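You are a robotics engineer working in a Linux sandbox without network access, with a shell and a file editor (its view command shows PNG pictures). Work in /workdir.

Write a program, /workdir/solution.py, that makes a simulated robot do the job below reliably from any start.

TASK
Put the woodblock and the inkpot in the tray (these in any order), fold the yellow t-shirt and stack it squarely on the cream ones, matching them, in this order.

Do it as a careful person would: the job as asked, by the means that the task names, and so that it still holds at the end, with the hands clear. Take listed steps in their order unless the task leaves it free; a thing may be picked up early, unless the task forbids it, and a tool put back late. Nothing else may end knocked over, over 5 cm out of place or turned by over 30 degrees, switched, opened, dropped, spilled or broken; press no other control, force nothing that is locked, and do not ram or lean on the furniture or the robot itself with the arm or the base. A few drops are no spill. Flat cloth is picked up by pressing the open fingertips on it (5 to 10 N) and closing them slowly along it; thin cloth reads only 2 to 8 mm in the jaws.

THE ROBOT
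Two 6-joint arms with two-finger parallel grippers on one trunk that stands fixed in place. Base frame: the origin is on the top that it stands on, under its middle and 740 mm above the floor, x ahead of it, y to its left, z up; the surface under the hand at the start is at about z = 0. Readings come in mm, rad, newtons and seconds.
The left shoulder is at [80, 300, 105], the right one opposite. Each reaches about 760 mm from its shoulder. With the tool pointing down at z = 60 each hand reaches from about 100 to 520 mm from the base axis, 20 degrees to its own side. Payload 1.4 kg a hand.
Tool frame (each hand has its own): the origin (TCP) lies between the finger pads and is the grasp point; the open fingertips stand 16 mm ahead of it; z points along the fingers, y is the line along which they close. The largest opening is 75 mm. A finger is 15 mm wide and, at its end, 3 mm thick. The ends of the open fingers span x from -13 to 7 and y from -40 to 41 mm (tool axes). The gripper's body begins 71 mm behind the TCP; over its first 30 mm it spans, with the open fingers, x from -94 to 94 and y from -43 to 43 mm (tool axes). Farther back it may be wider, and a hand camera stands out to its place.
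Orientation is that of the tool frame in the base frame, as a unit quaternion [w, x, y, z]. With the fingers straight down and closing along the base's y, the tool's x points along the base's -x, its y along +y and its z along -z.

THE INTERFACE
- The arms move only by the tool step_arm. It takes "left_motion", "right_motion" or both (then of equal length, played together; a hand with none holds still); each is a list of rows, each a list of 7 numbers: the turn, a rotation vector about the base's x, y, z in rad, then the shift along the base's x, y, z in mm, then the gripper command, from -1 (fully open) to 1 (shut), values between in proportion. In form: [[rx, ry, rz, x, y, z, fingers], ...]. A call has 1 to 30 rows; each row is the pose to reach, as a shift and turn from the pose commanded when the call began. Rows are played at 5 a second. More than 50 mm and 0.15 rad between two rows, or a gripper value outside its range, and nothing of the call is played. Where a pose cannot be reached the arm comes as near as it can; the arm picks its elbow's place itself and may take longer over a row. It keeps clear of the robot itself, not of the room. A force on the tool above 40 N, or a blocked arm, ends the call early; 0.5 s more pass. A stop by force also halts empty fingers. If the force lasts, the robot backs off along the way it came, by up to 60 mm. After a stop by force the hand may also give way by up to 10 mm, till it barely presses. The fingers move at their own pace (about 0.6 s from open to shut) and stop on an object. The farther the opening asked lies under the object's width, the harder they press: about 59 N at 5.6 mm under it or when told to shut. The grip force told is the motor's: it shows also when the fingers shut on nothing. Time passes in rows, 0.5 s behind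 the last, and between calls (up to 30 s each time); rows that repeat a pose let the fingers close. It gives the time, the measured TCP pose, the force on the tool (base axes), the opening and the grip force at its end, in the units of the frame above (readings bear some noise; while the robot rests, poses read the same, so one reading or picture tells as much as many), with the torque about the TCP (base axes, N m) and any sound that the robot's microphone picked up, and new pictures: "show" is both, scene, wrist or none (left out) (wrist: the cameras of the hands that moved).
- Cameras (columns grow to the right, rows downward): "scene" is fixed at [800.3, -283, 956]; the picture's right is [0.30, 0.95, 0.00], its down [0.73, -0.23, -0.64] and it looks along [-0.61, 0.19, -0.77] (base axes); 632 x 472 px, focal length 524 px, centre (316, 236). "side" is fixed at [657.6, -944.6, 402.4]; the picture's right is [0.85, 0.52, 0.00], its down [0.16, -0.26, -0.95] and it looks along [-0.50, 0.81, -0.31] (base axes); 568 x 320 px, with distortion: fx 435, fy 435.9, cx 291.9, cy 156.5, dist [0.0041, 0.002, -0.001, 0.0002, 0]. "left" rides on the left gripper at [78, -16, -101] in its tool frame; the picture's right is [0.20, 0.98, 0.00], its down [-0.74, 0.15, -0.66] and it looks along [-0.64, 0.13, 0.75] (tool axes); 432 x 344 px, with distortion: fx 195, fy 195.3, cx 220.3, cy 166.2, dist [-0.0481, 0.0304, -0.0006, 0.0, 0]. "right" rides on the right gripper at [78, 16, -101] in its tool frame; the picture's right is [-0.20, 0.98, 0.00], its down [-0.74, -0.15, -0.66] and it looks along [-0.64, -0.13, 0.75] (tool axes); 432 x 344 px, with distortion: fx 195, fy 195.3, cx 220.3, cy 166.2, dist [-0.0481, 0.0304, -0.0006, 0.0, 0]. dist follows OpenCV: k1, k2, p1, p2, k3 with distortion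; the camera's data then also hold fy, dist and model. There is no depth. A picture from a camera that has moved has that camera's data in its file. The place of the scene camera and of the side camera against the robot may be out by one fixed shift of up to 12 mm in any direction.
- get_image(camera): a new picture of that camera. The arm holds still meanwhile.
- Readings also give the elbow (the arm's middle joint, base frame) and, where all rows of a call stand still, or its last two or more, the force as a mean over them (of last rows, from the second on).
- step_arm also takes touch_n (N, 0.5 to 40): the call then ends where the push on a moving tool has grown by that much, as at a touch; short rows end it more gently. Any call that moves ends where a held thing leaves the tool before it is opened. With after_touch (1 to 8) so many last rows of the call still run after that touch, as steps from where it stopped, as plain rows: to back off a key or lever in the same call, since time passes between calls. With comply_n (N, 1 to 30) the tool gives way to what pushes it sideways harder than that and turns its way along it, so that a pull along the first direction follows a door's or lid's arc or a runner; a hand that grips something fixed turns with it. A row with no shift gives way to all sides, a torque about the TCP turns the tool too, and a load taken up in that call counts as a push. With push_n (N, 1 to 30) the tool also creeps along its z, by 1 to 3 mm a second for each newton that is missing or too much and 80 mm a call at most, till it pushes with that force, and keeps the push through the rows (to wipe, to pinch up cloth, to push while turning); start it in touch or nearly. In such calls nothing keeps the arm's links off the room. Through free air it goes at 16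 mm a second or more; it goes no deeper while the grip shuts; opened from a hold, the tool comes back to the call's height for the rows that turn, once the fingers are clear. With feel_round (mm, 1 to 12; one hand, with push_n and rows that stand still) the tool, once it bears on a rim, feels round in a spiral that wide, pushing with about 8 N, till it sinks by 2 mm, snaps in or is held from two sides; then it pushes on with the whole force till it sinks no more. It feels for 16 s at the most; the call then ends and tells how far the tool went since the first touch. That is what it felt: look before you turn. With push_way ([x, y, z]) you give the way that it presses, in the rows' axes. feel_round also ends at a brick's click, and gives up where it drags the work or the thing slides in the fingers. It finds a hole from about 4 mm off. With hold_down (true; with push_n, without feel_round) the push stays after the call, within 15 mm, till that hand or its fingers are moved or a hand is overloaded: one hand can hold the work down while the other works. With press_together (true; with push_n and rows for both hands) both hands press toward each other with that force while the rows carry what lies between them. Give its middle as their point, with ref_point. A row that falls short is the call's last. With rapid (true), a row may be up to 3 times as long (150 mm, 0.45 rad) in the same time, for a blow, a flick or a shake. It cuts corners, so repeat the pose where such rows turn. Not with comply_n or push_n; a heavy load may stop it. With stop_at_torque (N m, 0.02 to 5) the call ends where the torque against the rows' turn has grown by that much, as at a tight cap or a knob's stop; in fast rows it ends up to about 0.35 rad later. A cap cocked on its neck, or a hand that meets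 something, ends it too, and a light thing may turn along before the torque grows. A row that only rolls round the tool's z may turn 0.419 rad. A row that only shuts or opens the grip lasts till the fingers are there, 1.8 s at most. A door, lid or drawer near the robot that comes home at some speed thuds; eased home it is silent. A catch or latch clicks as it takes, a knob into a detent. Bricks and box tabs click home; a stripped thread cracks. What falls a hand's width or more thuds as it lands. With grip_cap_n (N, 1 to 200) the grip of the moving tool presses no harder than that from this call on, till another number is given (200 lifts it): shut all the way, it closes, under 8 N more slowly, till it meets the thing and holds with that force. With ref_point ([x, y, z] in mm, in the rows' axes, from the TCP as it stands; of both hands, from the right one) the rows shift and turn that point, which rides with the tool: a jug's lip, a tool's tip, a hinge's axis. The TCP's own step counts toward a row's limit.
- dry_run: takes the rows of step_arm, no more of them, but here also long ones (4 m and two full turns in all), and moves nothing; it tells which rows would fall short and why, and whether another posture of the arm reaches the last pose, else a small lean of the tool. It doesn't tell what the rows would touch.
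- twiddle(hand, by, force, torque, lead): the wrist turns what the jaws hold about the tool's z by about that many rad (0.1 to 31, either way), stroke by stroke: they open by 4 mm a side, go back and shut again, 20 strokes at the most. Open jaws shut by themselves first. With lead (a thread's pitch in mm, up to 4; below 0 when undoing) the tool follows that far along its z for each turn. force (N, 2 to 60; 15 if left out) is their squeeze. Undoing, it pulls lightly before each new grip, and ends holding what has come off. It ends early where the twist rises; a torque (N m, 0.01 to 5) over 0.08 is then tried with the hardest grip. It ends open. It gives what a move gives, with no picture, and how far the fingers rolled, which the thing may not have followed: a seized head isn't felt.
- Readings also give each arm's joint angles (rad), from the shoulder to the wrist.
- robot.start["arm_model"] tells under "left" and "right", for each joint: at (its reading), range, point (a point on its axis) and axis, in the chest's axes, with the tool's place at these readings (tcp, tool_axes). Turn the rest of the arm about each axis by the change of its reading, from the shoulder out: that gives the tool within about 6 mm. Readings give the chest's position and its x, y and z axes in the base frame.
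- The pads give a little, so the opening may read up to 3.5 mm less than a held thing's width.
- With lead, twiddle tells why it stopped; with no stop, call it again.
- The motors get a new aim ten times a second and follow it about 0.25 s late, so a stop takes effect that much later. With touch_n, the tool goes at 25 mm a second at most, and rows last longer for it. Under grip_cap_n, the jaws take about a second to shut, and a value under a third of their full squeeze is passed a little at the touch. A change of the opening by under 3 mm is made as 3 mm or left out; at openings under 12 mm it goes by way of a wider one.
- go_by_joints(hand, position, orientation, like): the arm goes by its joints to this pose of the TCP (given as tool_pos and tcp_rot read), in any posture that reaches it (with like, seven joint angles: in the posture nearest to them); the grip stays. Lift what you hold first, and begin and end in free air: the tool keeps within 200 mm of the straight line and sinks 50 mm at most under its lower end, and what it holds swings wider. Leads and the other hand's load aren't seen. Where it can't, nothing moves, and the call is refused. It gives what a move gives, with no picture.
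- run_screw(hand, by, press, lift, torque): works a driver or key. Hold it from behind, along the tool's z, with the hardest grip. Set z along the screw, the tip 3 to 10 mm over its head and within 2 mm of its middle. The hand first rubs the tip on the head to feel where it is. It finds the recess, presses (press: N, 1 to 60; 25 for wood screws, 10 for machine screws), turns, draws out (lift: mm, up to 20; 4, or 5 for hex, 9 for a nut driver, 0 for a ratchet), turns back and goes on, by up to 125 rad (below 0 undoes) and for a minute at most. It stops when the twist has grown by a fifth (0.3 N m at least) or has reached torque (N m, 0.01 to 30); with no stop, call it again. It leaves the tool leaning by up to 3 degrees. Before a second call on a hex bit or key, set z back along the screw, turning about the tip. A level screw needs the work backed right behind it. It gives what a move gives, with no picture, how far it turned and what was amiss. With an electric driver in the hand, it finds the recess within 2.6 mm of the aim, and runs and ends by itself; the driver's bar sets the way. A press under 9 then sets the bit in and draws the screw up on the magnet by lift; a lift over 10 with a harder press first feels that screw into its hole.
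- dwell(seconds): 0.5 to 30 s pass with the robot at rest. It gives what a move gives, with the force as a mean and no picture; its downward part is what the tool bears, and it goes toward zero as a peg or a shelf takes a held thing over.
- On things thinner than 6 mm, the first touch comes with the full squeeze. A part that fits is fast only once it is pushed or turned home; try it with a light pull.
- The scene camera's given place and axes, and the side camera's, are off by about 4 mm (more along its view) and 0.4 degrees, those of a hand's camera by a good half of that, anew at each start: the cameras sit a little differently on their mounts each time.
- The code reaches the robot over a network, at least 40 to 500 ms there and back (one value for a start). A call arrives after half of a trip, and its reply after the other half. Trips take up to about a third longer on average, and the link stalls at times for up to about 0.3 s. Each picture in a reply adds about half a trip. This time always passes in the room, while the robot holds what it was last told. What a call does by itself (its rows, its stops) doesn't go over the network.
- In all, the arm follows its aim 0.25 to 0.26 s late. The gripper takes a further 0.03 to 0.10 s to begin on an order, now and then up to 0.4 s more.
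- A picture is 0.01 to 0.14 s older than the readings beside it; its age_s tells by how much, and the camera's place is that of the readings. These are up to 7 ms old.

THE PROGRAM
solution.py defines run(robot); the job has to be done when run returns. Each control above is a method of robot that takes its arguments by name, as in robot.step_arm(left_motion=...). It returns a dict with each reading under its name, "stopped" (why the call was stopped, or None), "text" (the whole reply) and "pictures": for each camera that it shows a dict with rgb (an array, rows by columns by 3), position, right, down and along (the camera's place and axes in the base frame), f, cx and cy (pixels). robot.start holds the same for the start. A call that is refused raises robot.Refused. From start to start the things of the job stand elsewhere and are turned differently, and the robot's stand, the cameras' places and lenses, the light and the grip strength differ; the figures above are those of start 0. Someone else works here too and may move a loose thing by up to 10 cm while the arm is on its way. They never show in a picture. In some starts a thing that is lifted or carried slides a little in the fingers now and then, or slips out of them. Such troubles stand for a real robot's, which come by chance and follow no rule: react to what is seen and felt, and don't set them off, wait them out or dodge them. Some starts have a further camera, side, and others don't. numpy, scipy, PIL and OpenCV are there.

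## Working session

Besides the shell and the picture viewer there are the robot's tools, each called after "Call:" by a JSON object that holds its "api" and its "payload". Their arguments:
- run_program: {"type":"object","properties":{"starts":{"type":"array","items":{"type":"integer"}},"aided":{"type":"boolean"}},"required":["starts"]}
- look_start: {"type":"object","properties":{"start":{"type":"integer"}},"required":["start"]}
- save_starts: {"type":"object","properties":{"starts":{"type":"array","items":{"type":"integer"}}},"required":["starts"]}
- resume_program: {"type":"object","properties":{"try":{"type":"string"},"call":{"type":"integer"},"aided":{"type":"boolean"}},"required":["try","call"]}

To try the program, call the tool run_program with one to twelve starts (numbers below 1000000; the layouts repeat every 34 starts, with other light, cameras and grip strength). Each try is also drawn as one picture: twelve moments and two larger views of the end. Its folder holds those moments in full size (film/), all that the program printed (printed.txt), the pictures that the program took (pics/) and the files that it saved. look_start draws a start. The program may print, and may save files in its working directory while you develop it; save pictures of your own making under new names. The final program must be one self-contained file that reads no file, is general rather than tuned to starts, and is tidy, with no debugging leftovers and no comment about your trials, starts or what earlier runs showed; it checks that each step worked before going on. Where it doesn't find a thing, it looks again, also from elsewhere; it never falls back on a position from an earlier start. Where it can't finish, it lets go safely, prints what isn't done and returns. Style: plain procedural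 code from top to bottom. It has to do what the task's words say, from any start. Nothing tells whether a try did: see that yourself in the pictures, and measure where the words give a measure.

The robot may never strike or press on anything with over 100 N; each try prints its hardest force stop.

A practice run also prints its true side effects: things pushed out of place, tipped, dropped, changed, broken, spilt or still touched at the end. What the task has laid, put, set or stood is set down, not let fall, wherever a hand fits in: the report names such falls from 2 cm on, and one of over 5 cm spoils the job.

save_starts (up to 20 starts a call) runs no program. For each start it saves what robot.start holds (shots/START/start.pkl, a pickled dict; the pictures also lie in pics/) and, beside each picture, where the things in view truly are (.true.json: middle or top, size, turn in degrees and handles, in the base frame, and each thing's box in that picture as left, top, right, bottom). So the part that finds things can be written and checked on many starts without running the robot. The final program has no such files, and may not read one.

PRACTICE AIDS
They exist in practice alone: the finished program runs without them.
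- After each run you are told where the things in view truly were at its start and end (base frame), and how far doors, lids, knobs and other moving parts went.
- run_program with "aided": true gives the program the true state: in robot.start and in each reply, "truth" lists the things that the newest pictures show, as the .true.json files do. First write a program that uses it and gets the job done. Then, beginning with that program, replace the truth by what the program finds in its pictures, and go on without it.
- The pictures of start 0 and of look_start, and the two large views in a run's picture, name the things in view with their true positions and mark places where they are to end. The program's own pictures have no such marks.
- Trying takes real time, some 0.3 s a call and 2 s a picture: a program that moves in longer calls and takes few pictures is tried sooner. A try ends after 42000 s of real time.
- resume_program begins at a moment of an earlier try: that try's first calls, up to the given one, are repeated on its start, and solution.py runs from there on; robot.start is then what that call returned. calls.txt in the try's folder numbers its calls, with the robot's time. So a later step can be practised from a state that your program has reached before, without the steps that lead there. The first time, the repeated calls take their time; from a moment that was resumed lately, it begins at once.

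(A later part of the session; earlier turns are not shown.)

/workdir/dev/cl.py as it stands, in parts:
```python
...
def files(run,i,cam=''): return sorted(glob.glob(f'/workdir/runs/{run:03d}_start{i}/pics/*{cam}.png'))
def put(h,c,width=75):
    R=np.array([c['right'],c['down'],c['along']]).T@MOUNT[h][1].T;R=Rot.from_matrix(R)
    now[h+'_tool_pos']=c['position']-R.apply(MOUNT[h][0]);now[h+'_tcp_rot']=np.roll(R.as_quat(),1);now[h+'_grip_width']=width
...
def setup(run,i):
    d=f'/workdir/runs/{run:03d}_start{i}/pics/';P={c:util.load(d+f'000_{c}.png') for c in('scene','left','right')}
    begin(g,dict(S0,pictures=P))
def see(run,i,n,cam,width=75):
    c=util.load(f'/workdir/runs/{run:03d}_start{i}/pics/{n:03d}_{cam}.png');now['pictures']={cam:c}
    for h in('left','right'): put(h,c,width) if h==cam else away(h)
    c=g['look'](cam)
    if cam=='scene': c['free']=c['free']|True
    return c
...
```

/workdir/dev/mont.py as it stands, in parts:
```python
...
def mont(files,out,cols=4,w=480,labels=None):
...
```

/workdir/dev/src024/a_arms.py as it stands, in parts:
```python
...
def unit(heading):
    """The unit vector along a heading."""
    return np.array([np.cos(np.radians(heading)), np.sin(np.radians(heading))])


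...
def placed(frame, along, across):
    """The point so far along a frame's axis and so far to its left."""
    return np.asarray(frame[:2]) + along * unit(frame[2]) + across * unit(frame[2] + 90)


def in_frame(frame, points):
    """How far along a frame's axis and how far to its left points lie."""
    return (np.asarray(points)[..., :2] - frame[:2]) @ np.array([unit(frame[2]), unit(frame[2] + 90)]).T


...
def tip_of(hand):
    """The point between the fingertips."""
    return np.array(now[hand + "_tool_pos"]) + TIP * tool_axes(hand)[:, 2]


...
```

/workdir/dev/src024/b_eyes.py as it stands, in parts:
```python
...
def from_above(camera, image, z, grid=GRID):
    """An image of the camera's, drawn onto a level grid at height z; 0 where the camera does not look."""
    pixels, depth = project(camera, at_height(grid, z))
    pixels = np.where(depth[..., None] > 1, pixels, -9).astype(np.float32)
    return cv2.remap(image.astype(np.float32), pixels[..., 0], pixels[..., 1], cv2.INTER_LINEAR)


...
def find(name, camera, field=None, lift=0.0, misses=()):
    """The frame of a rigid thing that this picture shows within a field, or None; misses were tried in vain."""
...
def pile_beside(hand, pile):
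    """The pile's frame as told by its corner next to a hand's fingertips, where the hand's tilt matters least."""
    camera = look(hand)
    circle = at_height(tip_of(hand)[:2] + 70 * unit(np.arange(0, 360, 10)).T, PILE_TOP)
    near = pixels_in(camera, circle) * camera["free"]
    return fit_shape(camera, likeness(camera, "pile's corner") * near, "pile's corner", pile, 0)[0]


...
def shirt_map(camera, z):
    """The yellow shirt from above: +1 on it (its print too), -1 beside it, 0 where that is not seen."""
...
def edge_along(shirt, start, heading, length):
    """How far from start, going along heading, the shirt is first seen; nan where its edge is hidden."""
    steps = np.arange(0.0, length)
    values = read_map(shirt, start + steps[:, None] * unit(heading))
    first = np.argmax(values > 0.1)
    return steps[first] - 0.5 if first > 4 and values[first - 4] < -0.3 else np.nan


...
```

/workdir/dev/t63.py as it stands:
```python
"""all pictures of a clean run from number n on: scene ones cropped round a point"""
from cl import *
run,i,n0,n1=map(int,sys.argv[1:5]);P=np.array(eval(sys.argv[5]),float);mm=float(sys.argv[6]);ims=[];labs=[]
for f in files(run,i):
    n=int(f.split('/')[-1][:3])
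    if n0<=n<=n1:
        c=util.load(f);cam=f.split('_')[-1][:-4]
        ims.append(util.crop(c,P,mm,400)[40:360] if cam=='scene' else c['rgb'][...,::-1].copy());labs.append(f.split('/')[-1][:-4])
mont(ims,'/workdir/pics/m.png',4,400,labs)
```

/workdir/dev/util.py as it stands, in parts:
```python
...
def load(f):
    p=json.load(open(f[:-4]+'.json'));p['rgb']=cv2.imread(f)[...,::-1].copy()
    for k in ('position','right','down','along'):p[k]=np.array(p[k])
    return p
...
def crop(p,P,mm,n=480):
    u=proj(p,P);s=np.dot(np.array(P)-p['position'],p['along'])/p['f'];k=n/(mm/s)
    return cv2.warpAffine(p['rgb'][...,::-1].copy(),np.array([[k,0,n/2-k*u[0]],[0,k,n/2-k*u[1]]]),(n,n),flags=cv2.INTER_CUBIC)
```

View /workdir/pics/m.png

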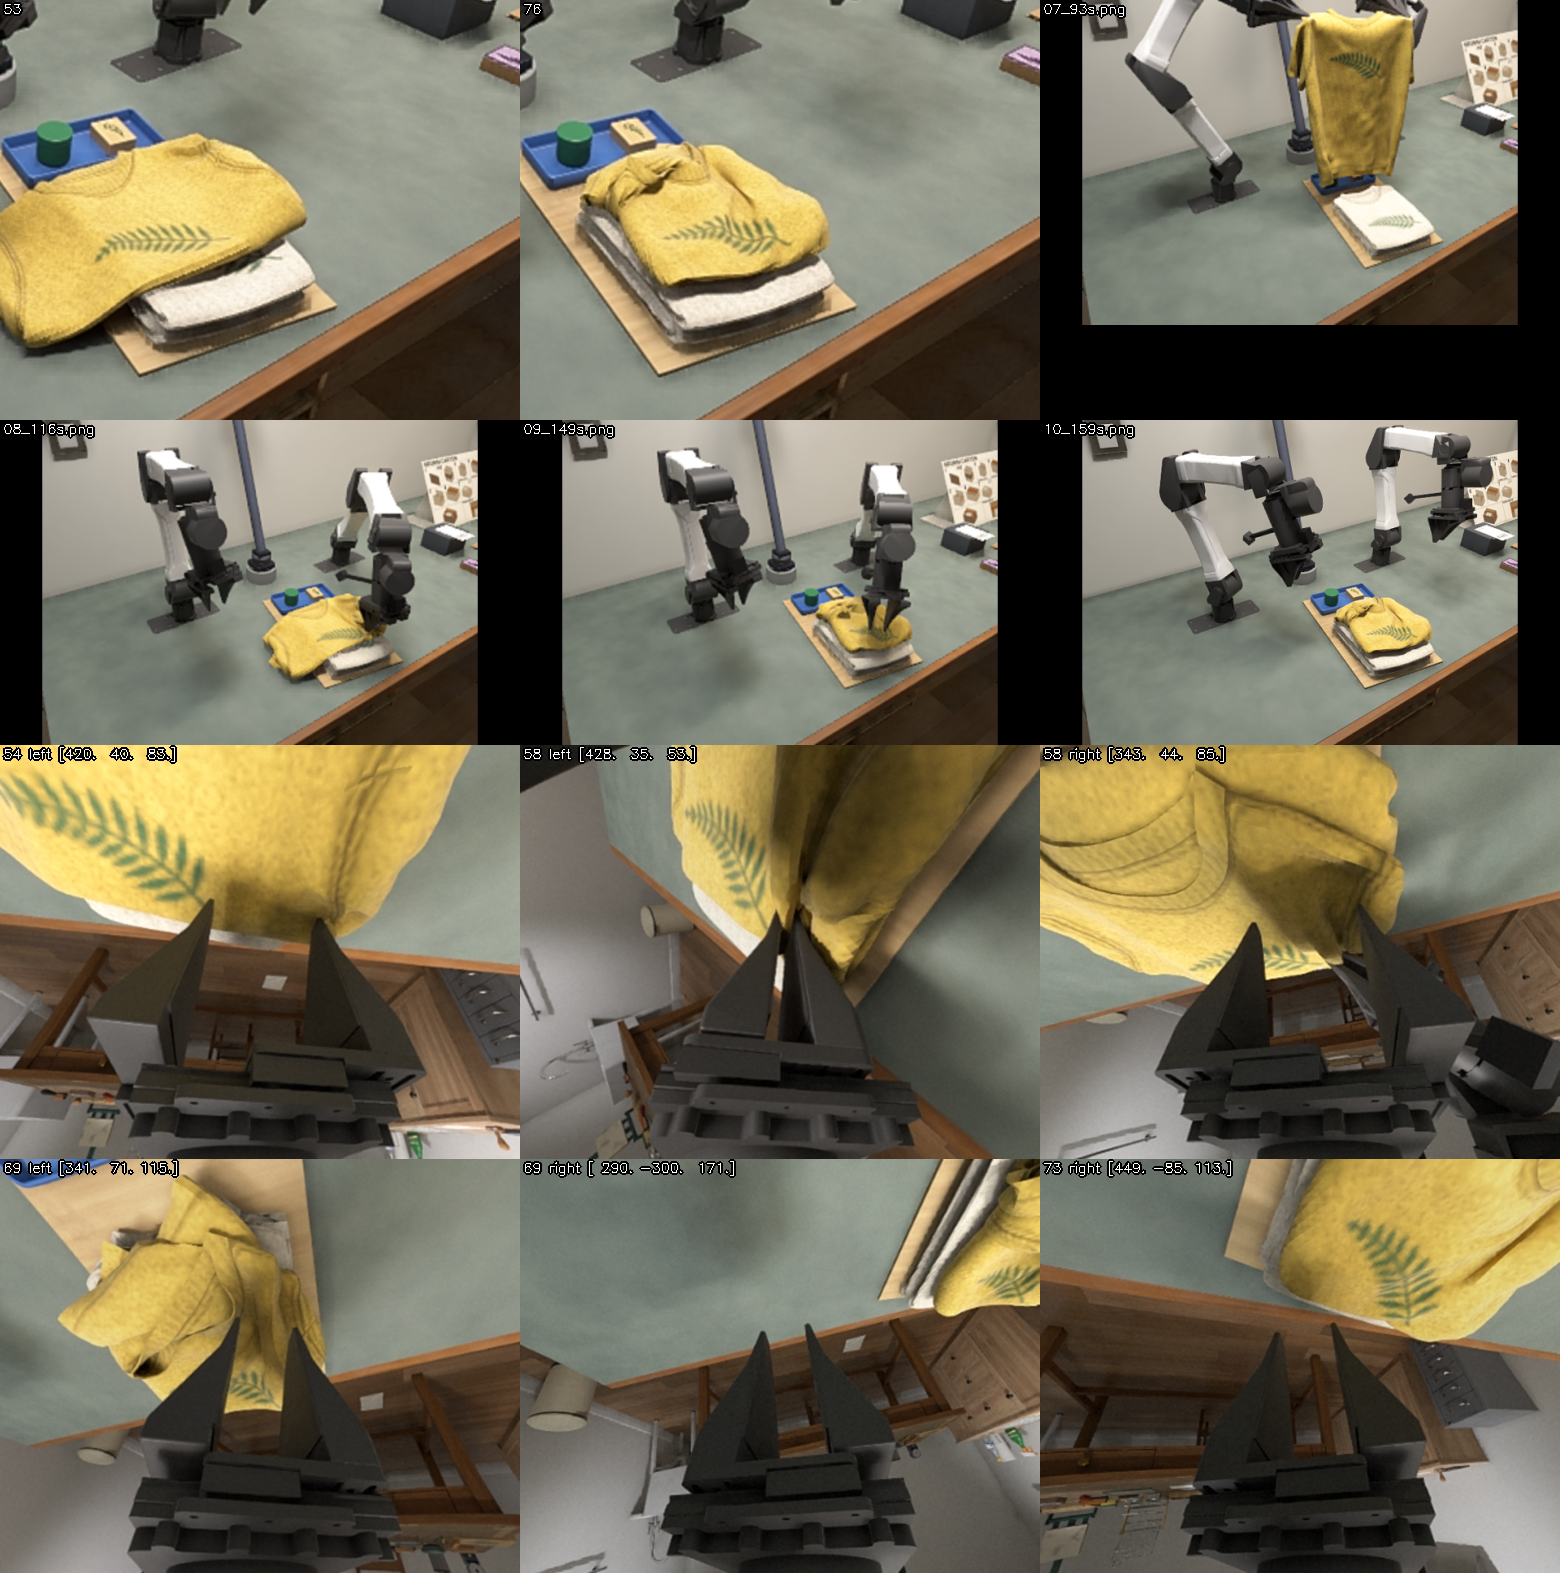

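```bash
cd /workdir/dev; python3 t63.py 24 384 34 102 "[380,30,20]" 800; cp ../pics/m.png ../pics/m1.png; cat notes.py; cat t56.py; for r in 20 21 22 23; do python3 notes.py $r "lengths held" $(ls -d ../runs/0${r}_start* | sed 's/.*start//') | cut -c1-260; done
```

```text
"""notes.py run kinds ids"""
import sys;sys.path.insert(0,'/workdir/dev')
from ctx import *
np.set_printoptions(precision=0,suppress=True,linewidth=200,legacy='1.25')
def f(x):
    if isinstance(x,dict): return ' '.join(k[0]+'%.1f'%v for k,v in x.items())
    if isinstance(x,(float,np.floating)): return '%.1f'%x
    if isinstance(x,(list,tuple,np.ndarray)): return '['+' '.join(f(v) if isinstance(v,(list,tuple)) else '%.0f'%v for v in x)+']'
    return str(x)
for i in map(int,sys.argv[3:]):
    L=util.log(int(sys.argv[1]),i);print(i,f(pose(util.things(i)['cream1'])),' | '.join(n[0]+' '+' '.join(map(f,n[1:])) for e in L for n in e.get('notes',[]) if n[0] in sys.argv[2].split()))
"""side grips: widths at the pinches and in the hang, and the packet's far end"""
import sys;sys.path.insert(0,'/workdir/dev')
from ctx import *
np.set_printoptions(precision=0,suppress=True,linewidth=220,legacy='1.25')
g=parts('a','b','c','e');globals().update({k:v for k,v in g.items() if k[0]!='_'})
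for d in sorted(x for r in sys.argv[1:] for x in glob.glob('/workdir/runs/0%s_start*'%r)):
    run=int(d.split('/')[-1][:3]);i=int(d.split('start')[-1]);L=util.log(run,i)
    P=[e for e in L if e['tag']=='take_side.pinch' and e['args'].get('push_n')]
    F=[e for e in L if e['tag']=='fold_sides.carry' and 'left_tool_pos' in e['r']]
    E=[x for e in L for x in e.get('notes',[]) if x[0]=='end']
    if not F or not E: print(run,i);continue
    w=lambda h:([e['r'][h+'_grip_width'] for e in P if h+'_motion' in e['args']],[e['r'][h+'_grip_width'] for e in F[::3]])
    T=[x for e in L for x in e['r'].get('truth') or [] if x['name'].startswith('folded') and x['centre'][2]>30][-1];y=[util.yel(e) for e in L if util.yel(e)][-1]
    print(run,i,i%34,'L',*w('left'),'R',*w('right'),E[0][1],E[0][2],'hem',in_frame(pose(T),y['own_corners'])[:2,0])
273 [431 231 -18] held r6.8 | held l2.2 r2.2 | lengths [210 226 226 226 226] [252 4 -11] | held l7.5 | held r6.5
274 [401 40 0] held r2.9 | held l2.3 r2.6 | lengths [214 228 236 240 nan] [278 -8 1] | held l7.2 | held r7.0
278 [362 -27 -12] held r4.4 | held l1.9 r1.9 | lengths [242 222 216 218 216] [227 -43 -12] | held l5.9 | held r7.8
280 [453 308 0] held r2.8 | held l2.2 r2.4 | lengths [230 226 216 218 220] [264 -9 -5] | held l5.6 | held r5.4
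281 [339 78 7] held r2.7 | held l2.2 r2.2 | lengths [204 234 248 258 258] [225 10 9] | held l8.2 | held r5.7
282 [421 364 8] held r3.1 | held l2.2 r2.2 | lengths [230 242 232 226 220] [279 -27 6] | held l6.7 | held r7.0
283 [409 147 13] held r2.2 | held l2.4 r2.2 | lengths [200 214 218 224 230] [289 -10 11] | held l6.2 | held r6.6
288 [370 -19 -5] held r4.6 | held l2.1 r2.5 | lengths [246 234 224 226 220] [239 -48 -5] | held l4.8 | held r6.2
291 [410 190 -5] held r2.7 | held l2.7 r2.3 | lengths [224 228 228 228 228] [253 17 -5] | held l6.5 | held r3.4 | held r3.4 | held r5.3
292 [364 -21 -2] held r2.9 | held l1.7 r2.2 | lengths [246 232 232 234 232] [238 -71 -1] | held l5.8 | held r3.1 | held r3.4 | held r6.0
298 [387 58 -4] held r2.5 | held l2.0 r2.2 | lengths [226 226 220 218 214] [261 21 -3] | held l8.2 | held r6.2
301 [463 376 3] held r2.9 | held l2.7 r2.6 | lengths [204 220 240 240 238] [279 -23 -9] | held l7.0 | held r6.6
309 [430 -12 -9] held r3.0 | held l2.9 r0.0 | held r2.7 | lengths [242 234 236] [307 -43 -9] | held l4.9 | held r6.3
311 [415 97 1] held r3.0 | held l2.5 r2.3 | lengths [226 230 230] [275 -36 3] | held l4.2 | held r5.3
313 [394 28 -1] held r2.0 | held l2.3 r2.7 | lengths [218 218 218] [265 -7 -0] | held l6.6 | held r2.7 | held r6.6
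315 [339 78 7] held r5.9 | held l2.2 r1.7 | lengths [226 226 228] [218 13 7] | held l5.9 | held r3.2 | held r6.2
319 [382 62 -1] held r3.4 | held l2.0 r2.2 | lengths [216 220 218] [252 34 -0] | held l7.2 | held r7.0
320 [368 34 -12] held r2.6 | held l2.8 r2.3 | lengths [228 228 224] [235 17 -11] | held l3.4 | held r5.1
323 [353 -2 2] held r3.2 | held l2.0 r2.6 | lengths [216 220 220] [229 -48 2] | held l5.4 | held r7.0
327 [342 5 7] held r2.5 | held l0.0 r2.3 | held l2.1 | lengths [242 248 248] [223 -57 7] | held l5.5 | held r6.2
328 [389 -15 -15] held r4.1 | held l2.7 r2.0 | lengths [238 234 234] [251 -28 -14] | held l3.7 | held r5.4
329 [433 110 -8] held r2.0 | held l2.5 r2.3 | lengths [212 216 216] [273 -29 -9] | held l5.9 | held r6.5
330 [404 100 7] held r2.5 | held l2.2 r2.5 | lengths [224 226 226] [271 -42 -2] | held l4.5 | held r3.1 | held r5.9
339 [402 20 -3] held r5.2 | held l2.0 r2.6 | lengths [216 214 210] [268 -14 -4] | held l5.8 | held r4.9
306 [359 42 -2] held r2.7 | held l2.2 r2.7 | lengths [236 236 236] [238 -1 -0] | held l7.0 | held r7.3
310 [412 34 -2] held r3.1 | held l1.7 r2.0 | lengths [232 226 222] [288 -10 -2] | held l6.5 | held r3.7 | held r4.8
318 [366 27 2] held r2.2 | held l2.9 r2.2 | lengths [228 230 230] [247 -24 2] | held l4.0 | held r5.5
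321 [388 93 14] held r2.9 | held l2.9 r2.2 | lengths [228 232 234] [276 -27 13] | held l5.0 | held r6.5
324 [373 79 9] held r4.6 | held l2.0 r2.4 | lengths [230 230 230] [257 15 10] | held l7.4 | held r6.0
331 [398 7 6] held r2.9 | held l2.7 r2.3 | lengths [220 220 220] [276 -47 6] | held l6.0 | held r6.2
333 [371 -3 -2] held r2.2 | held l2.4 r2.2 | lengths [230 230 230] [251 -43 -3] | held l4.4 | held r2.9 | held r5.9
334 [378 4 -8] held r2.8 | held l2.5 r2.2 | lengths [212 212 212] [244 -18 -8] | held l6.7 | held r7.3
336 [370 -3 -8] held r3.9 | held l2.6 r3.0 | lengths [234 234 232] [245 -31 -9] | held l5.9 | held r4.2
337 [356 91 21] held r2.8 | held l0.0 r2.4 | held l2.6 | lengths [252 256 254] [276 4 22] | held l1.8 | held l5.0 | held r5.6
338 [407 36 -2] held r4.7 | held l2.1 r2.1 | lengths [234 230 224] [286 -11 -2] | held l7.3 | held r7.8
361 [342 5 7] held r2.9 | held l0.0 r2.2 | held l0.0 | held l1.9 | lengths [238 240 242] [220 -61 8] | held l7.2 | held r7.0
344 [412 34 -2] held r3.3 | held l2.2 r2.2 | lengths [242 248 248] [290 -8 0] | held l2.9 | held l4.8 | held r5.9
347 [394 28 -1] held r2.0 | held l2.4 r2.4 | lengths [228 230 230] [271 -12 0] | held l4.4 | held r5.4
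349 [339 78 7] held r2.7 | held l2.4 r2.2 | lengths [222 220 218] [222 12 8] | held l6.9 | held r6.8
350 [421 364 8] held r2.6 | held l2.2 r2.0 | lengths [216 218 216] [261 -17 3] | held l4.2 | held r3.5 | held r6.5
351 [409 147 13] held r2.4 | held l2.7 r2.5 | lengths [252 244 246] [288 -30 6] | held l4.7 | held r4.5
353 [382 62 -1] held r2.9 | held l2.5 r2.4 | lengths [230 230 228] [247 24 -0] | held l5.7 | held r4.0
359 [410 190 -5] held r2.9 | held l1.9 r2.2 | lengths [232 230 230] [245 3 -10] | held l5.2 | held r4.0
362 [389 -15 -15] held r2.9 | held l2.0 r2.3 | lengths [218 220 224] [250 -21 -15] | held l7.0 | held r5.0
364 [404 100 7] held r5.2 | held l2.6 r2.6 | lengths [248 240 250] [263 -15 -3] | held l4.1 | held r6.7
367 [371 -3 -2] held r2.4 | held l3.0 r2.3 | lengths [252 250 248] [250 -43 -2] | held l3.4 | held r7.2
369 [463 376 3] held r2.8 | held l2.6 r2.1 | lengths [232 228 224] [288 -27 -0] | held l7.5 | held r7.5
371 [356 91 21] held r2.3 | held l2.3 r2.3 | lengths [230 232 232] [255 9 22] | held l6.8 | held r6.8
```

View /workdir/pics/m1.png

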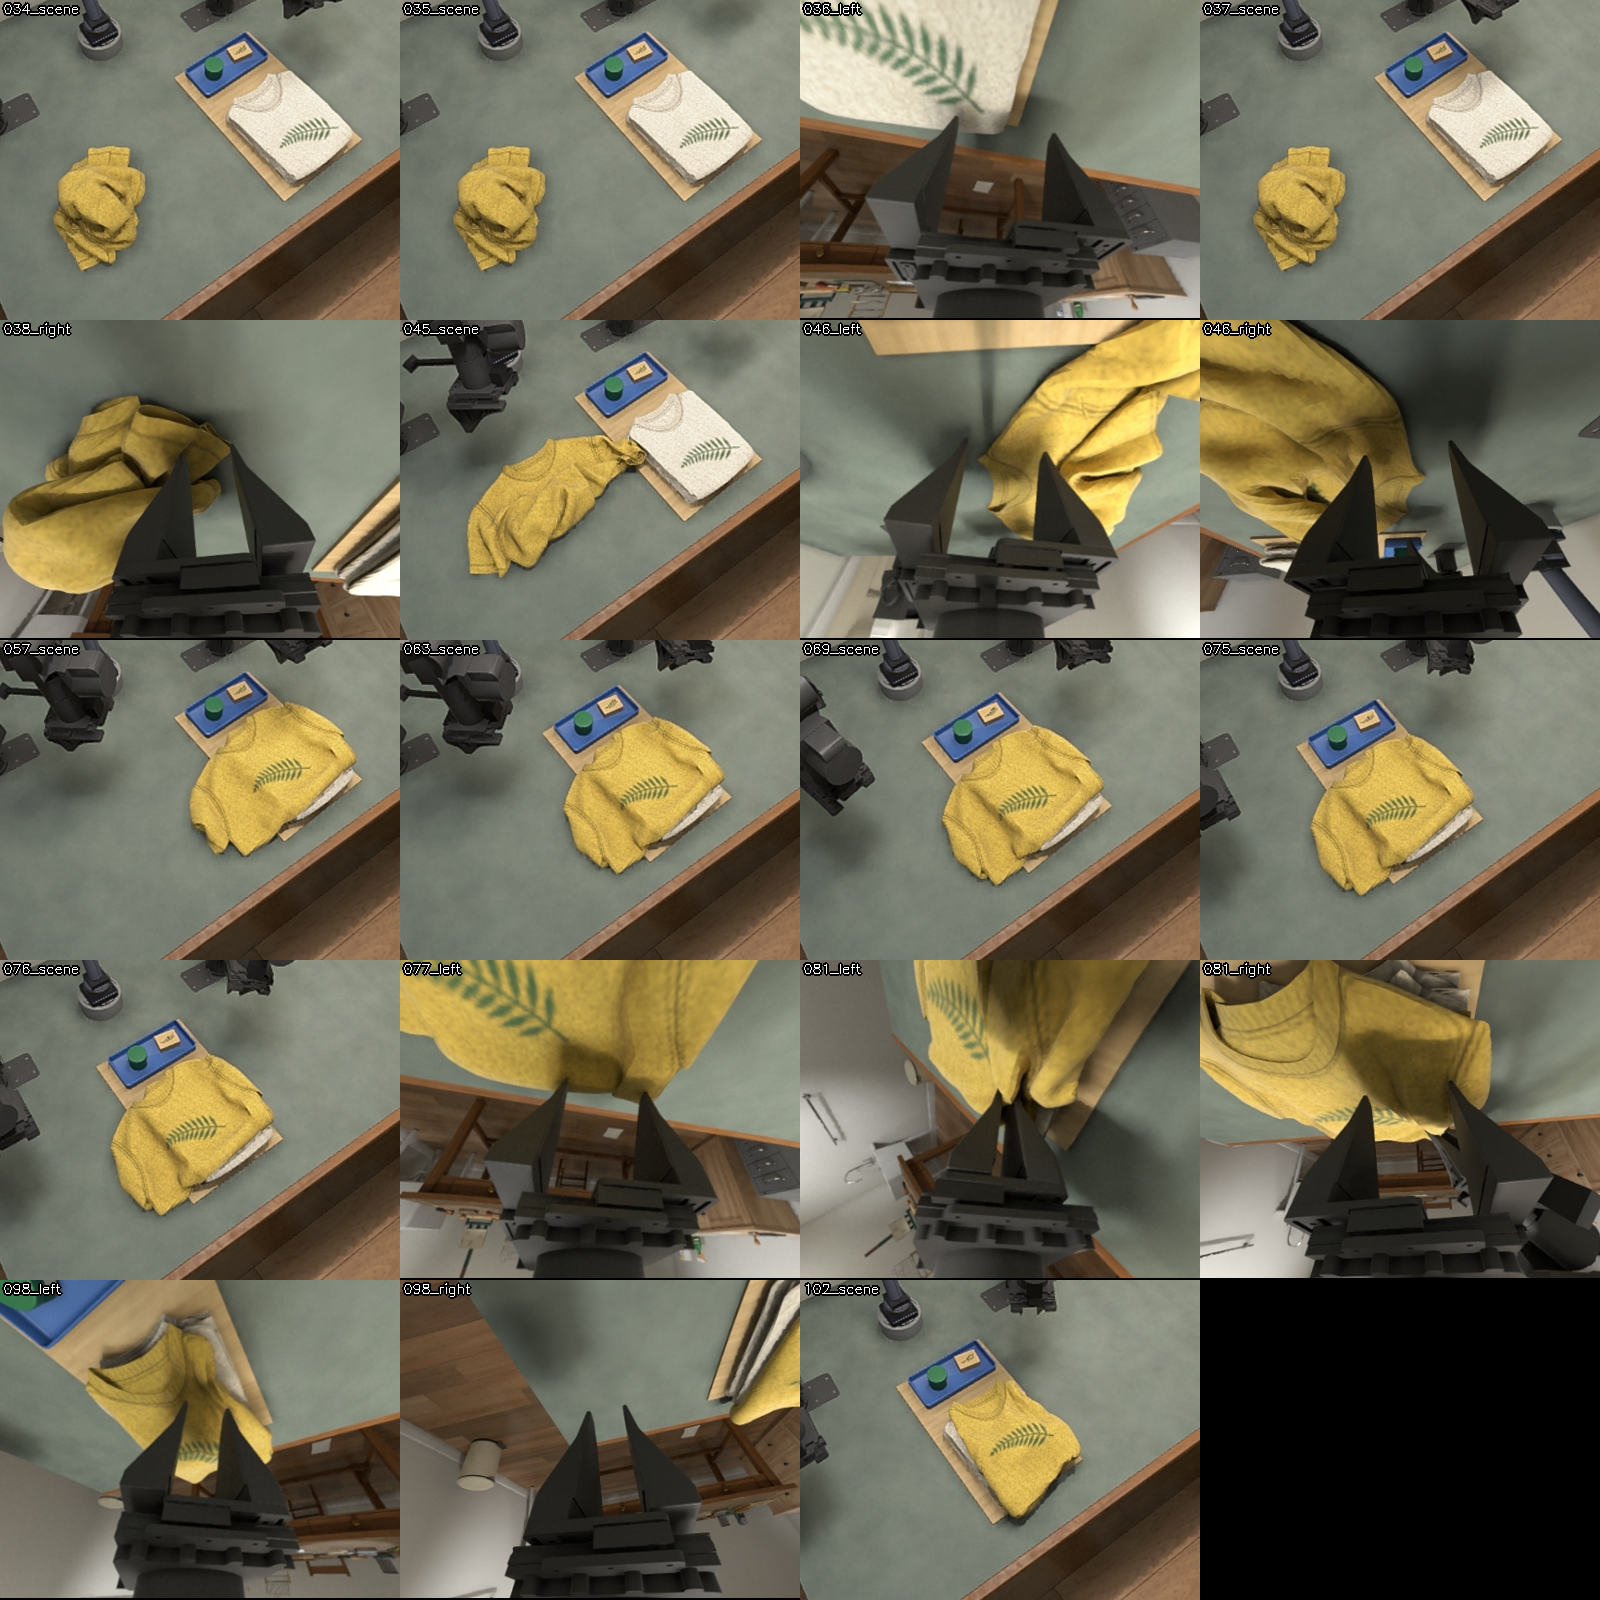

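```bash
cd /workdir/dev; cat > t64.py <<'E'
"""clean runs: wrist pictures with the hands' places"""
from cl import *
run=int(sys.argv[1])
for i in map(int,sys.argv[2:]):
    setup(run,i);out=[];F=files(run,i);names=[f.split('/')[-1][:-4] for f in F]
    for f,nm in zip(F,names):
        n,cam=int(nm[:3]),nm[4:]
        if n<18 or cam=='side': continue
        if cam=='scene': out.append('%ds'%n)
        else: put(cam,util.load(f));out.append('%d%s(%d,%d,%d)'%(n,cam[0].upper(),*tip_of(cam)))
    print(i,' '.join(out))
E
python3 t64.py 24 $(seq 375 385)
```

```text
375 18L(262,327,62) 21L(252,332,68) 24s 25s 26s 33s 40s 41s 42L(475,115,65) 43L(292,451,170) 43R(339,154,61) 45s 46R(294,-229,35) 53s 54L(279,-61,33) 54R(287,-297,41) 65s 66s 72s 73s 74L(445,46,80) 74R(288,-299,167) 78L(451,46,61) 78R(330,78,79) 89L(332,100,119) 89R(289,-301,161) 93s 99s 104s 109s
376 18L(204,68,57) 21s 22s 23s 24s 25s 26L(463,95,60) 27L(293,389,174) 27R(314,101,66) 29s 30R(161,-468,36) 37s 38s 39L(299,-119,37) 39R(215,-339,37) 50s 51L(483,84,83) 56L(493,78,61) 56R(349,88,85) 68L(341,104,122) 68R(295,-303,177) 72L(293,297,167) 72R(473,-31,116) 75s
377 18L(249,44,58) 21s 22s 23s 24s 25L(509,47,66) 26L(294,349,169) 26R(370,64,64) 28s 29R(340,-412,32) 36s 37L(280,-161,37) 37R(271,-396,38) 49s 50L(529,15,85) 54L(531,15,60) 54R(396,40,79) 67L(397,53,120) 67R(285,-300,167) 69L(290,325,165) 69R(528,39,114) 72s
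378 18L(210,77,59) 21L(209,72,60) 24s 25s 26s 27L(528,76,64) 28L(287,378,169) 28R(386,84,65) 30s 31R(236,-521,40) 38s 39L(263,-122,35) 39R(224,-361,40) 50s 51L(501,74,88) 55L(511,68,60) 55R(375,61,84) 66L(371,97,120) 66R(292,-296,173) 70L(287,300,160) 70R(491,-44,111) 73s
379 19s 20s 21s 27s 28s 29L(486,29,66) 30L(292,343,170) 30R(348,52,64) 32s 33R(220,-351,37) 40s 41L(248,-145,32) 41R(230,-380,37) 53s 54L(419,40,83) 54R(286,-300,168) 58L(428,35,53) 58R(343,44,85) 69L(340,71,114) 69R(289,-299,170) 73L(293,299,169) 73R(449,-85,112) 76s 82s
380 20s 21s 22s 23L(478,31,61) 24L(291,340,174) 24R(343,53,65) 26s 27R(136,-481,34) 34s 35L(281,-121,53) 35R(195,-343,58) 47s 48L(428,17,88) 48R(291,-299,172) 52L(428,11,56) 52R(321,28,86) 63L(324,57,120) 63R(288,-299,171) 67L(293,302,168) 67R(425,-102,110) 70s
381 19s 20s 21s 22L(469,91,64) 23L(288,384,170) 23R(323,94,65) 25s 26R(153,-420,34) 33s 34L(297,-127,35) 34R(212,-349,36) 45s 46L(469,71,82) 50L(474,66,55) 50R(345,92,85) 62L(339,93,118) 62R(287,-297,171) 67L(290,297,169) 67R(471,-41,115) 70s
382 19s 20s 21s 27s 33s 34s 35L(534,263,65) 36s 37R(241,-105,37) 44s 45L(276,55,38) 45R(216,-173,37) 55s 61s 67s 68s 69L(466,48,84) 69R(289,-299,170) 73L(482,48,62) 73R(357,63,88) 83L(356,84,121) 83R(287,-298,168) 87L(293,298,169) 87R(474,-66,115) 89s 95s 101s 106s 111s
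383 19L(132,70,63) 21s 22s 23s 24s 25s 26L(392,147,69) 27L(290,424,167) 27R(252,132,63) 29s 30R(153,-395,33) 37s 38s 39L(312,-77,34) 39R(214,-283,39) 50s 51s 52L(401,128,87) 56L(414,127,62) 56R(284,114,85) 68L(274,134,118) 68R(292,-295,170) 72s 73s
384 20s 21s 22s 28s 34s 35s 36L(488,303,60) 37s 38R(265,-100,36) 45s 46L(261,37,33) 46R(275,-193,37) 57s 63s 69s 75s 76s 77L(447,81,84) 81L(445,79,60) 81R(331,75,86) 98L(327,96,120) 98R(292,-293,173) 102s 108s 113s 118s 123s
385 18L(209,123,63) 21s 22s 23s 24s 25s 31s 32s 33s 34s 35L(481,130,63) 36L(287,397,176) 36R(340,107,65) 38s 39R(228,-311,32) 46s 47L(276,-134,33) 47R(220,-364,37) 58s 59L(480,98,84) 63L(483,102,60) 63R(343,113,129) 64L(483,100,62) 64R(355,103,85) 75L(346,102,117) 75R(290,-303,174) 79L(291,302,166) 79R(498,-7,113) 81s 87s 88s
```

```bash
cd /workdir/dev; cat > t65.py <<'E'
"""024: sightings and the halved shirt from above, in the frame of the pile as the scene camera has it"""
from cl import *
D={375:(41,42,43,65),376:(25,26,27,50),377:(24,25,26,49),378:(26,27,28,50),379:(28,29,30,53),380:(22,23,24,47),381:(21,22,23,45),382:(34,35,0,55),383:(25,26,27,50),384:(35,36,0,57),385:(34,35,36,58)}
ims=[];labs=[]
for i,(s,l,r,h) in D.items():
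    setup(24,i);c=see(24,i,l,'left');t=tip_of('left');cs=see(24,i,s,'scene');P=find('pile',cs,(t[:2]-[80,70],100))
    if P is None:
        cs=see(24,i,s-1,'scene');P=find('pile',cs,(t[:2]-[80,70],100))
    if P is None: print(i,'no pile');continue
    E={}
    for hand,n in(('left',l),('right',r)):
        if n: see(24,i,n,hand);E[hand]=in_frame(P,pile_beside(hand,P))
    c=see(24,i,h,'scene');m=shirt_map(c,58)
    far=[200-edge_along(m,placed(P,200,a),P[2]+180,200) for a in(-42,18,48)];near=[-200+edge_along(m,placed(P,-200,a),P[2],200) for a in(-96,12)]
    print(i,P,E,'far',np.array(far),'neck points',np.array(near),'len',np.mean(far)-np.mean(near))
    q=np.arange(-260,260,1.3);G=np.stack(np.meshgrid(-q,-q-40,indexing='ij'),-1);G=P[:2]+G[...,:1]*unit(P[2])+G[...,1:]*unit(P[2]+90)
    im=from_above(c,c['rgb'][...,::-1],58,G).astype(np.uint8);f=lambda a,b:(int((220-b)/1.3),int((260-a)/1.3))
    cv2.rectangle(im,f(114,94),f(-114,-94),(255,0,0),1);ims.append(im[50:350]);labs.append(str(i))
mont(ims,'/workdir/pics/m.png',4,400,labs)
E
python3 t65.py
```

```text
375 [380.4  72.1 -16. ] {'left': array([-4.1,  0.8]), 'right': array([-0.3, -5.9])} far [ 97.5 100.5 102.5] neck points [-100.5 -117.5] len 209.16666666666669
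376 [386.5  25.6   1. ] {'left': array([11.4, 11. ]), 'right': array([19. , 20.2])} far [116.5 116.5 115.5] neck points [-113.5 -114.5] len 230.16666666666669
377 [422.1 -13.7  -8. ] {'left': array([17.4, -3.2]), 'right': array([15.5, -3.5])} far [113.5 117.5 117.5] neck points [-110.5 -108.5] len 225.66666666666669
378 [446.4  11.3  -1. ] {'left': array([-41.3,  19.8]), 'right': array([-15.1,   9.1])} far [113.5 110.5 110.5] neck points [ -90.5 -106.5] len 210.0
379 [398.3 -26.   -9. ] {'left': array([-28.,  22.]), 'right': array([-13.4,  13. ])} far [61.5 58.5 55.5] neck points [-111.5 -123.5] len 176.0
380 [386.4 -27.9 -11. ] {'left': array([-34.7,   2.7]), 'right': array([-21.9,  -4.3])} far [89.5 84.5 77.5] neck points [-111.5 -134.5] len 206.83333333333331
381 [384.5  23.7   0. ] {'left': array([7.5, 0. ]), 'right': array([ 5.6, 22.4])} far [108.5 104.5 104.5] neck points [-112.5 -119.5] len 221.83333333333331
382 [448.3 202.5  -6. ] {'left': array([-18.6, -18.8])} far [92.5 92.5 90.5] neck points [ -88.5 -114.5] len 193.33333333333331
383 [324.3  69.9   8. ] {'left': array([13.2,  0. ]), 'right': array([16.9, -0.5])} far [nan nan nan] neck points [-133.5    nan] len nan
384 [416.3 225.7   5. ] {'left': array([-10.1,  -8.5])} far [93.5 90.5 86.5] neck points [-103.5 -123.5] len 203.66666666666669
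385 [410.4  48.   10. ] {'left': array([-7.1, -8.2]), 'right': array([-9.3, 22.4])} far [111.5 114.5 113.5] neck points [ -99.5 -120.5] len 223.16666666666669
```

View /workdir/pics/m.png

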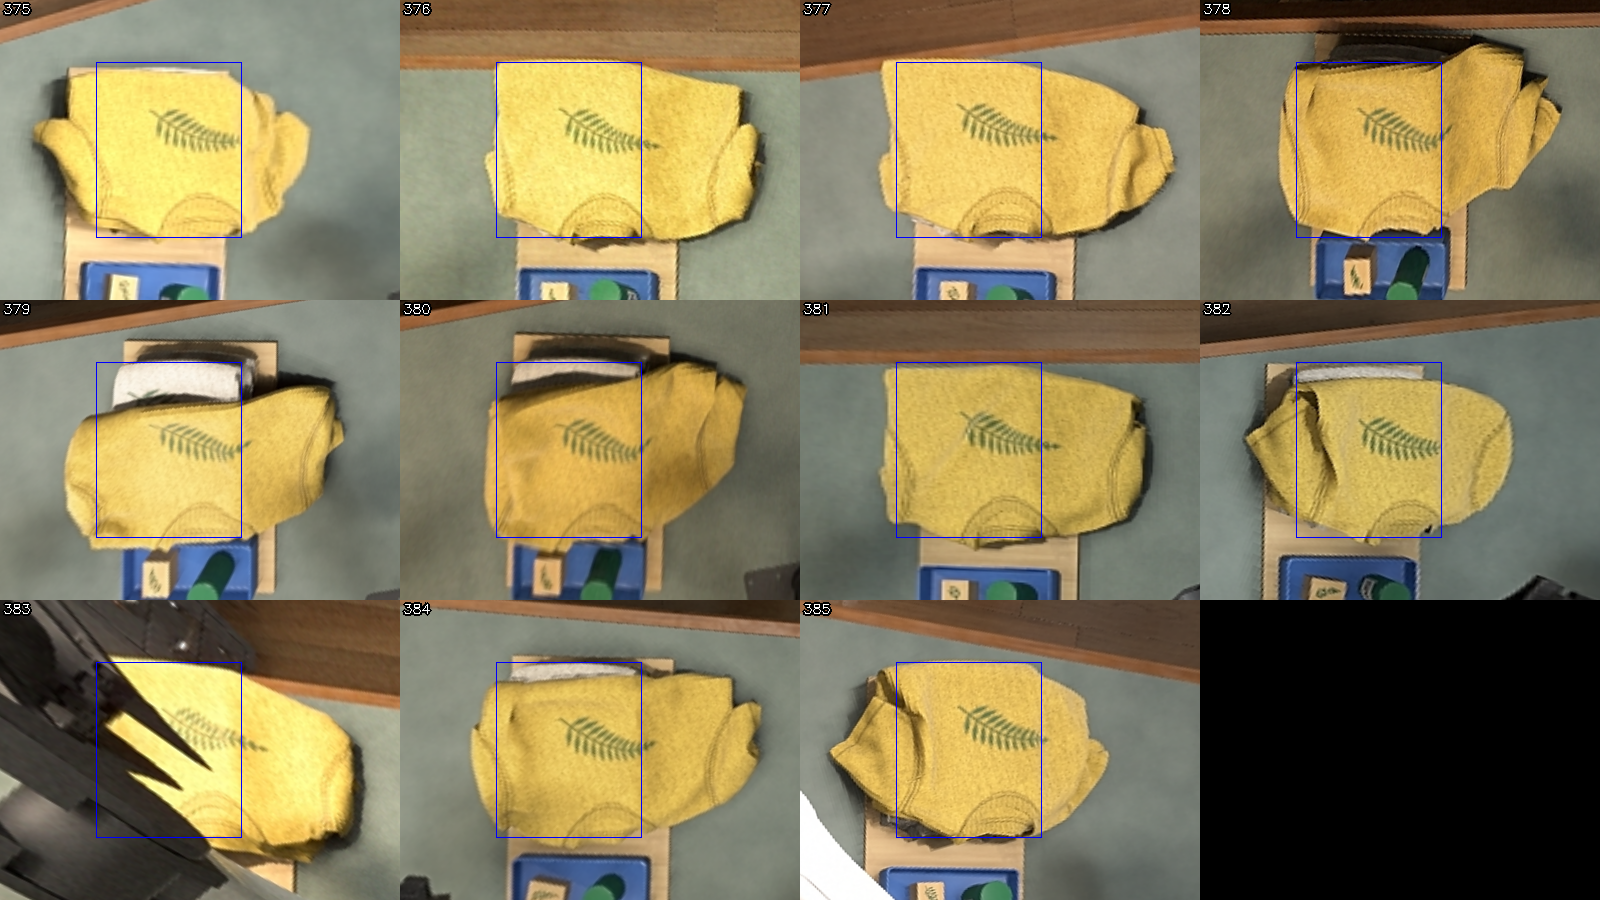

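```bash
cd /workdir/dev; ls ../runs/024_start3{75,76,77,78,79,80,81,82,83,84,85}/film | tr '\n' ' '; python3 - <<'E'
from cl import *
ims=[];labs=[]
setup(24,379);c=see(24,379,20,'scene');print('start: pile seen',find('pile',c),'true 415 97 1; tray',find('tray',c),'true 221 92')
c=see(24,379,82,'scene');print('end tray',find('tray',c),'true 216 107')
c=see(24,379,28,'scene');print('slid tray',find('tray',c),find('pile',c))
f=cv2.imread('../runs/024_start379/film/07_93s.png');print(f.shape)
ims.append(cv2.resize(f[0:340,260:560],None,fx=2.6,fy=2.6,interpolation=cv2.INTER_CUBIC))
c=util.load('../runs/024_start379/pics/040_scene.png');ims.append(util.crop(c,np.array([330,-260,10.]),520,780))
mont(ims,'/workdir/pics/m.png',2,780)
E
```

```text
../runs/024_start375/film: 00_0s.png 01_15s.png 02_38s.png 03_49s.png 04_67s.png 05_86s.png 06_114s.png 07_140s.png 08_164s.png 09_194s.png 10_238s.png 11_271s.png  ../runs/024_start376/film: 00_0s.png 01_10s.png 02_22s.png 03_36s.png 04_42s.png 05_52s.png 06_64s.png 07_77s.png 08_96s.png 09_116s.png 10_135s.png 11_146s.png  ../runs/024_start377/film: 00_0s.png 01_11s.png 02_22s.png 03_39s.png 04_45s.png 05_53s.png 06_76s.png 07_89s.png 08_105s.png 09_130s.png 10_146s.png 11_167s.png  ../runs/024_start378/film: 00_0s.png 01_8s.png 02_27s.png 03_42s.png 04_47s.png 05_57s.png 06_70s.png 07_90s.png 08_102s.png 09_132s.png 10_163s.png 11_165s.png  ../runs/024_start379/film: 00_0s.png 01_14s.png 02_28s.png 03_38s.png 04_52s.png 05_66s.png 06_76s.png 07_93s.png 08_116s.png 09_149s.png 10_159s.png 11_173s.png  ../runs/024_start380/film: 00_0s.png 01_8s.png 02_27s.png 03_35s.png 04_38s.png 05_54s.png 06_63s.png 07_85s.png 08_93s.png 09_118s.png 10_147s.png 11_149s.png  ../runs/024_start381/film: 00_0s.png 01_8s.png 02_27s.png 03_35s.png 04_43s.png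 05_57s.png 06_65s.png 07_83s.png 08_99s.png 09_114s.png 10_135s.png 11_137s.png  ../runs/024_start382/film: 00_0s.png 01_14s.png 02_35s.png 03_50s.png 04_64s.png 05_84s.png 06_113s.png 07_138s.png 08_163s.png 09_191s.png 10_216s.png 11_240s.png  ../runs/024_start383/film: 00_0s.png 01_9s.png 02_23s.png 03_40s.png 04_45s.png 05_59s.png 06_68s.png 07_83s.png 08_96s.png 09_127s.png 10_144s.png 11_151s.png  ../runs/024_start384/film: 00_0s.png 01_21s.png 02_37s.png 03_53s.png 04_73s.png 05_96s.png 06_120s.png 07_145s.png 08_171s.png 09_218s.png 10_234s.png 11_274s.png  ../runs/024_start385/film: 00_0s.png 01_11s.png 02_32s.png 03_45s.png 04_59s.png 05_66s.png 06_79s.png 07_102s.png 08_123s.png 09_164s.png 10_198s.png 11_203s.png start: pile seen [426.4  75.5   1. ] true 415 97 1; tray [229.4  69.9   1. ] true 221 92
end tray [220.2  86.1  -5. ] true 216 107
slid tray [200.8   4.4 -10. ] [398.3 -26.   -9. ]
(400, 640, 3)
```

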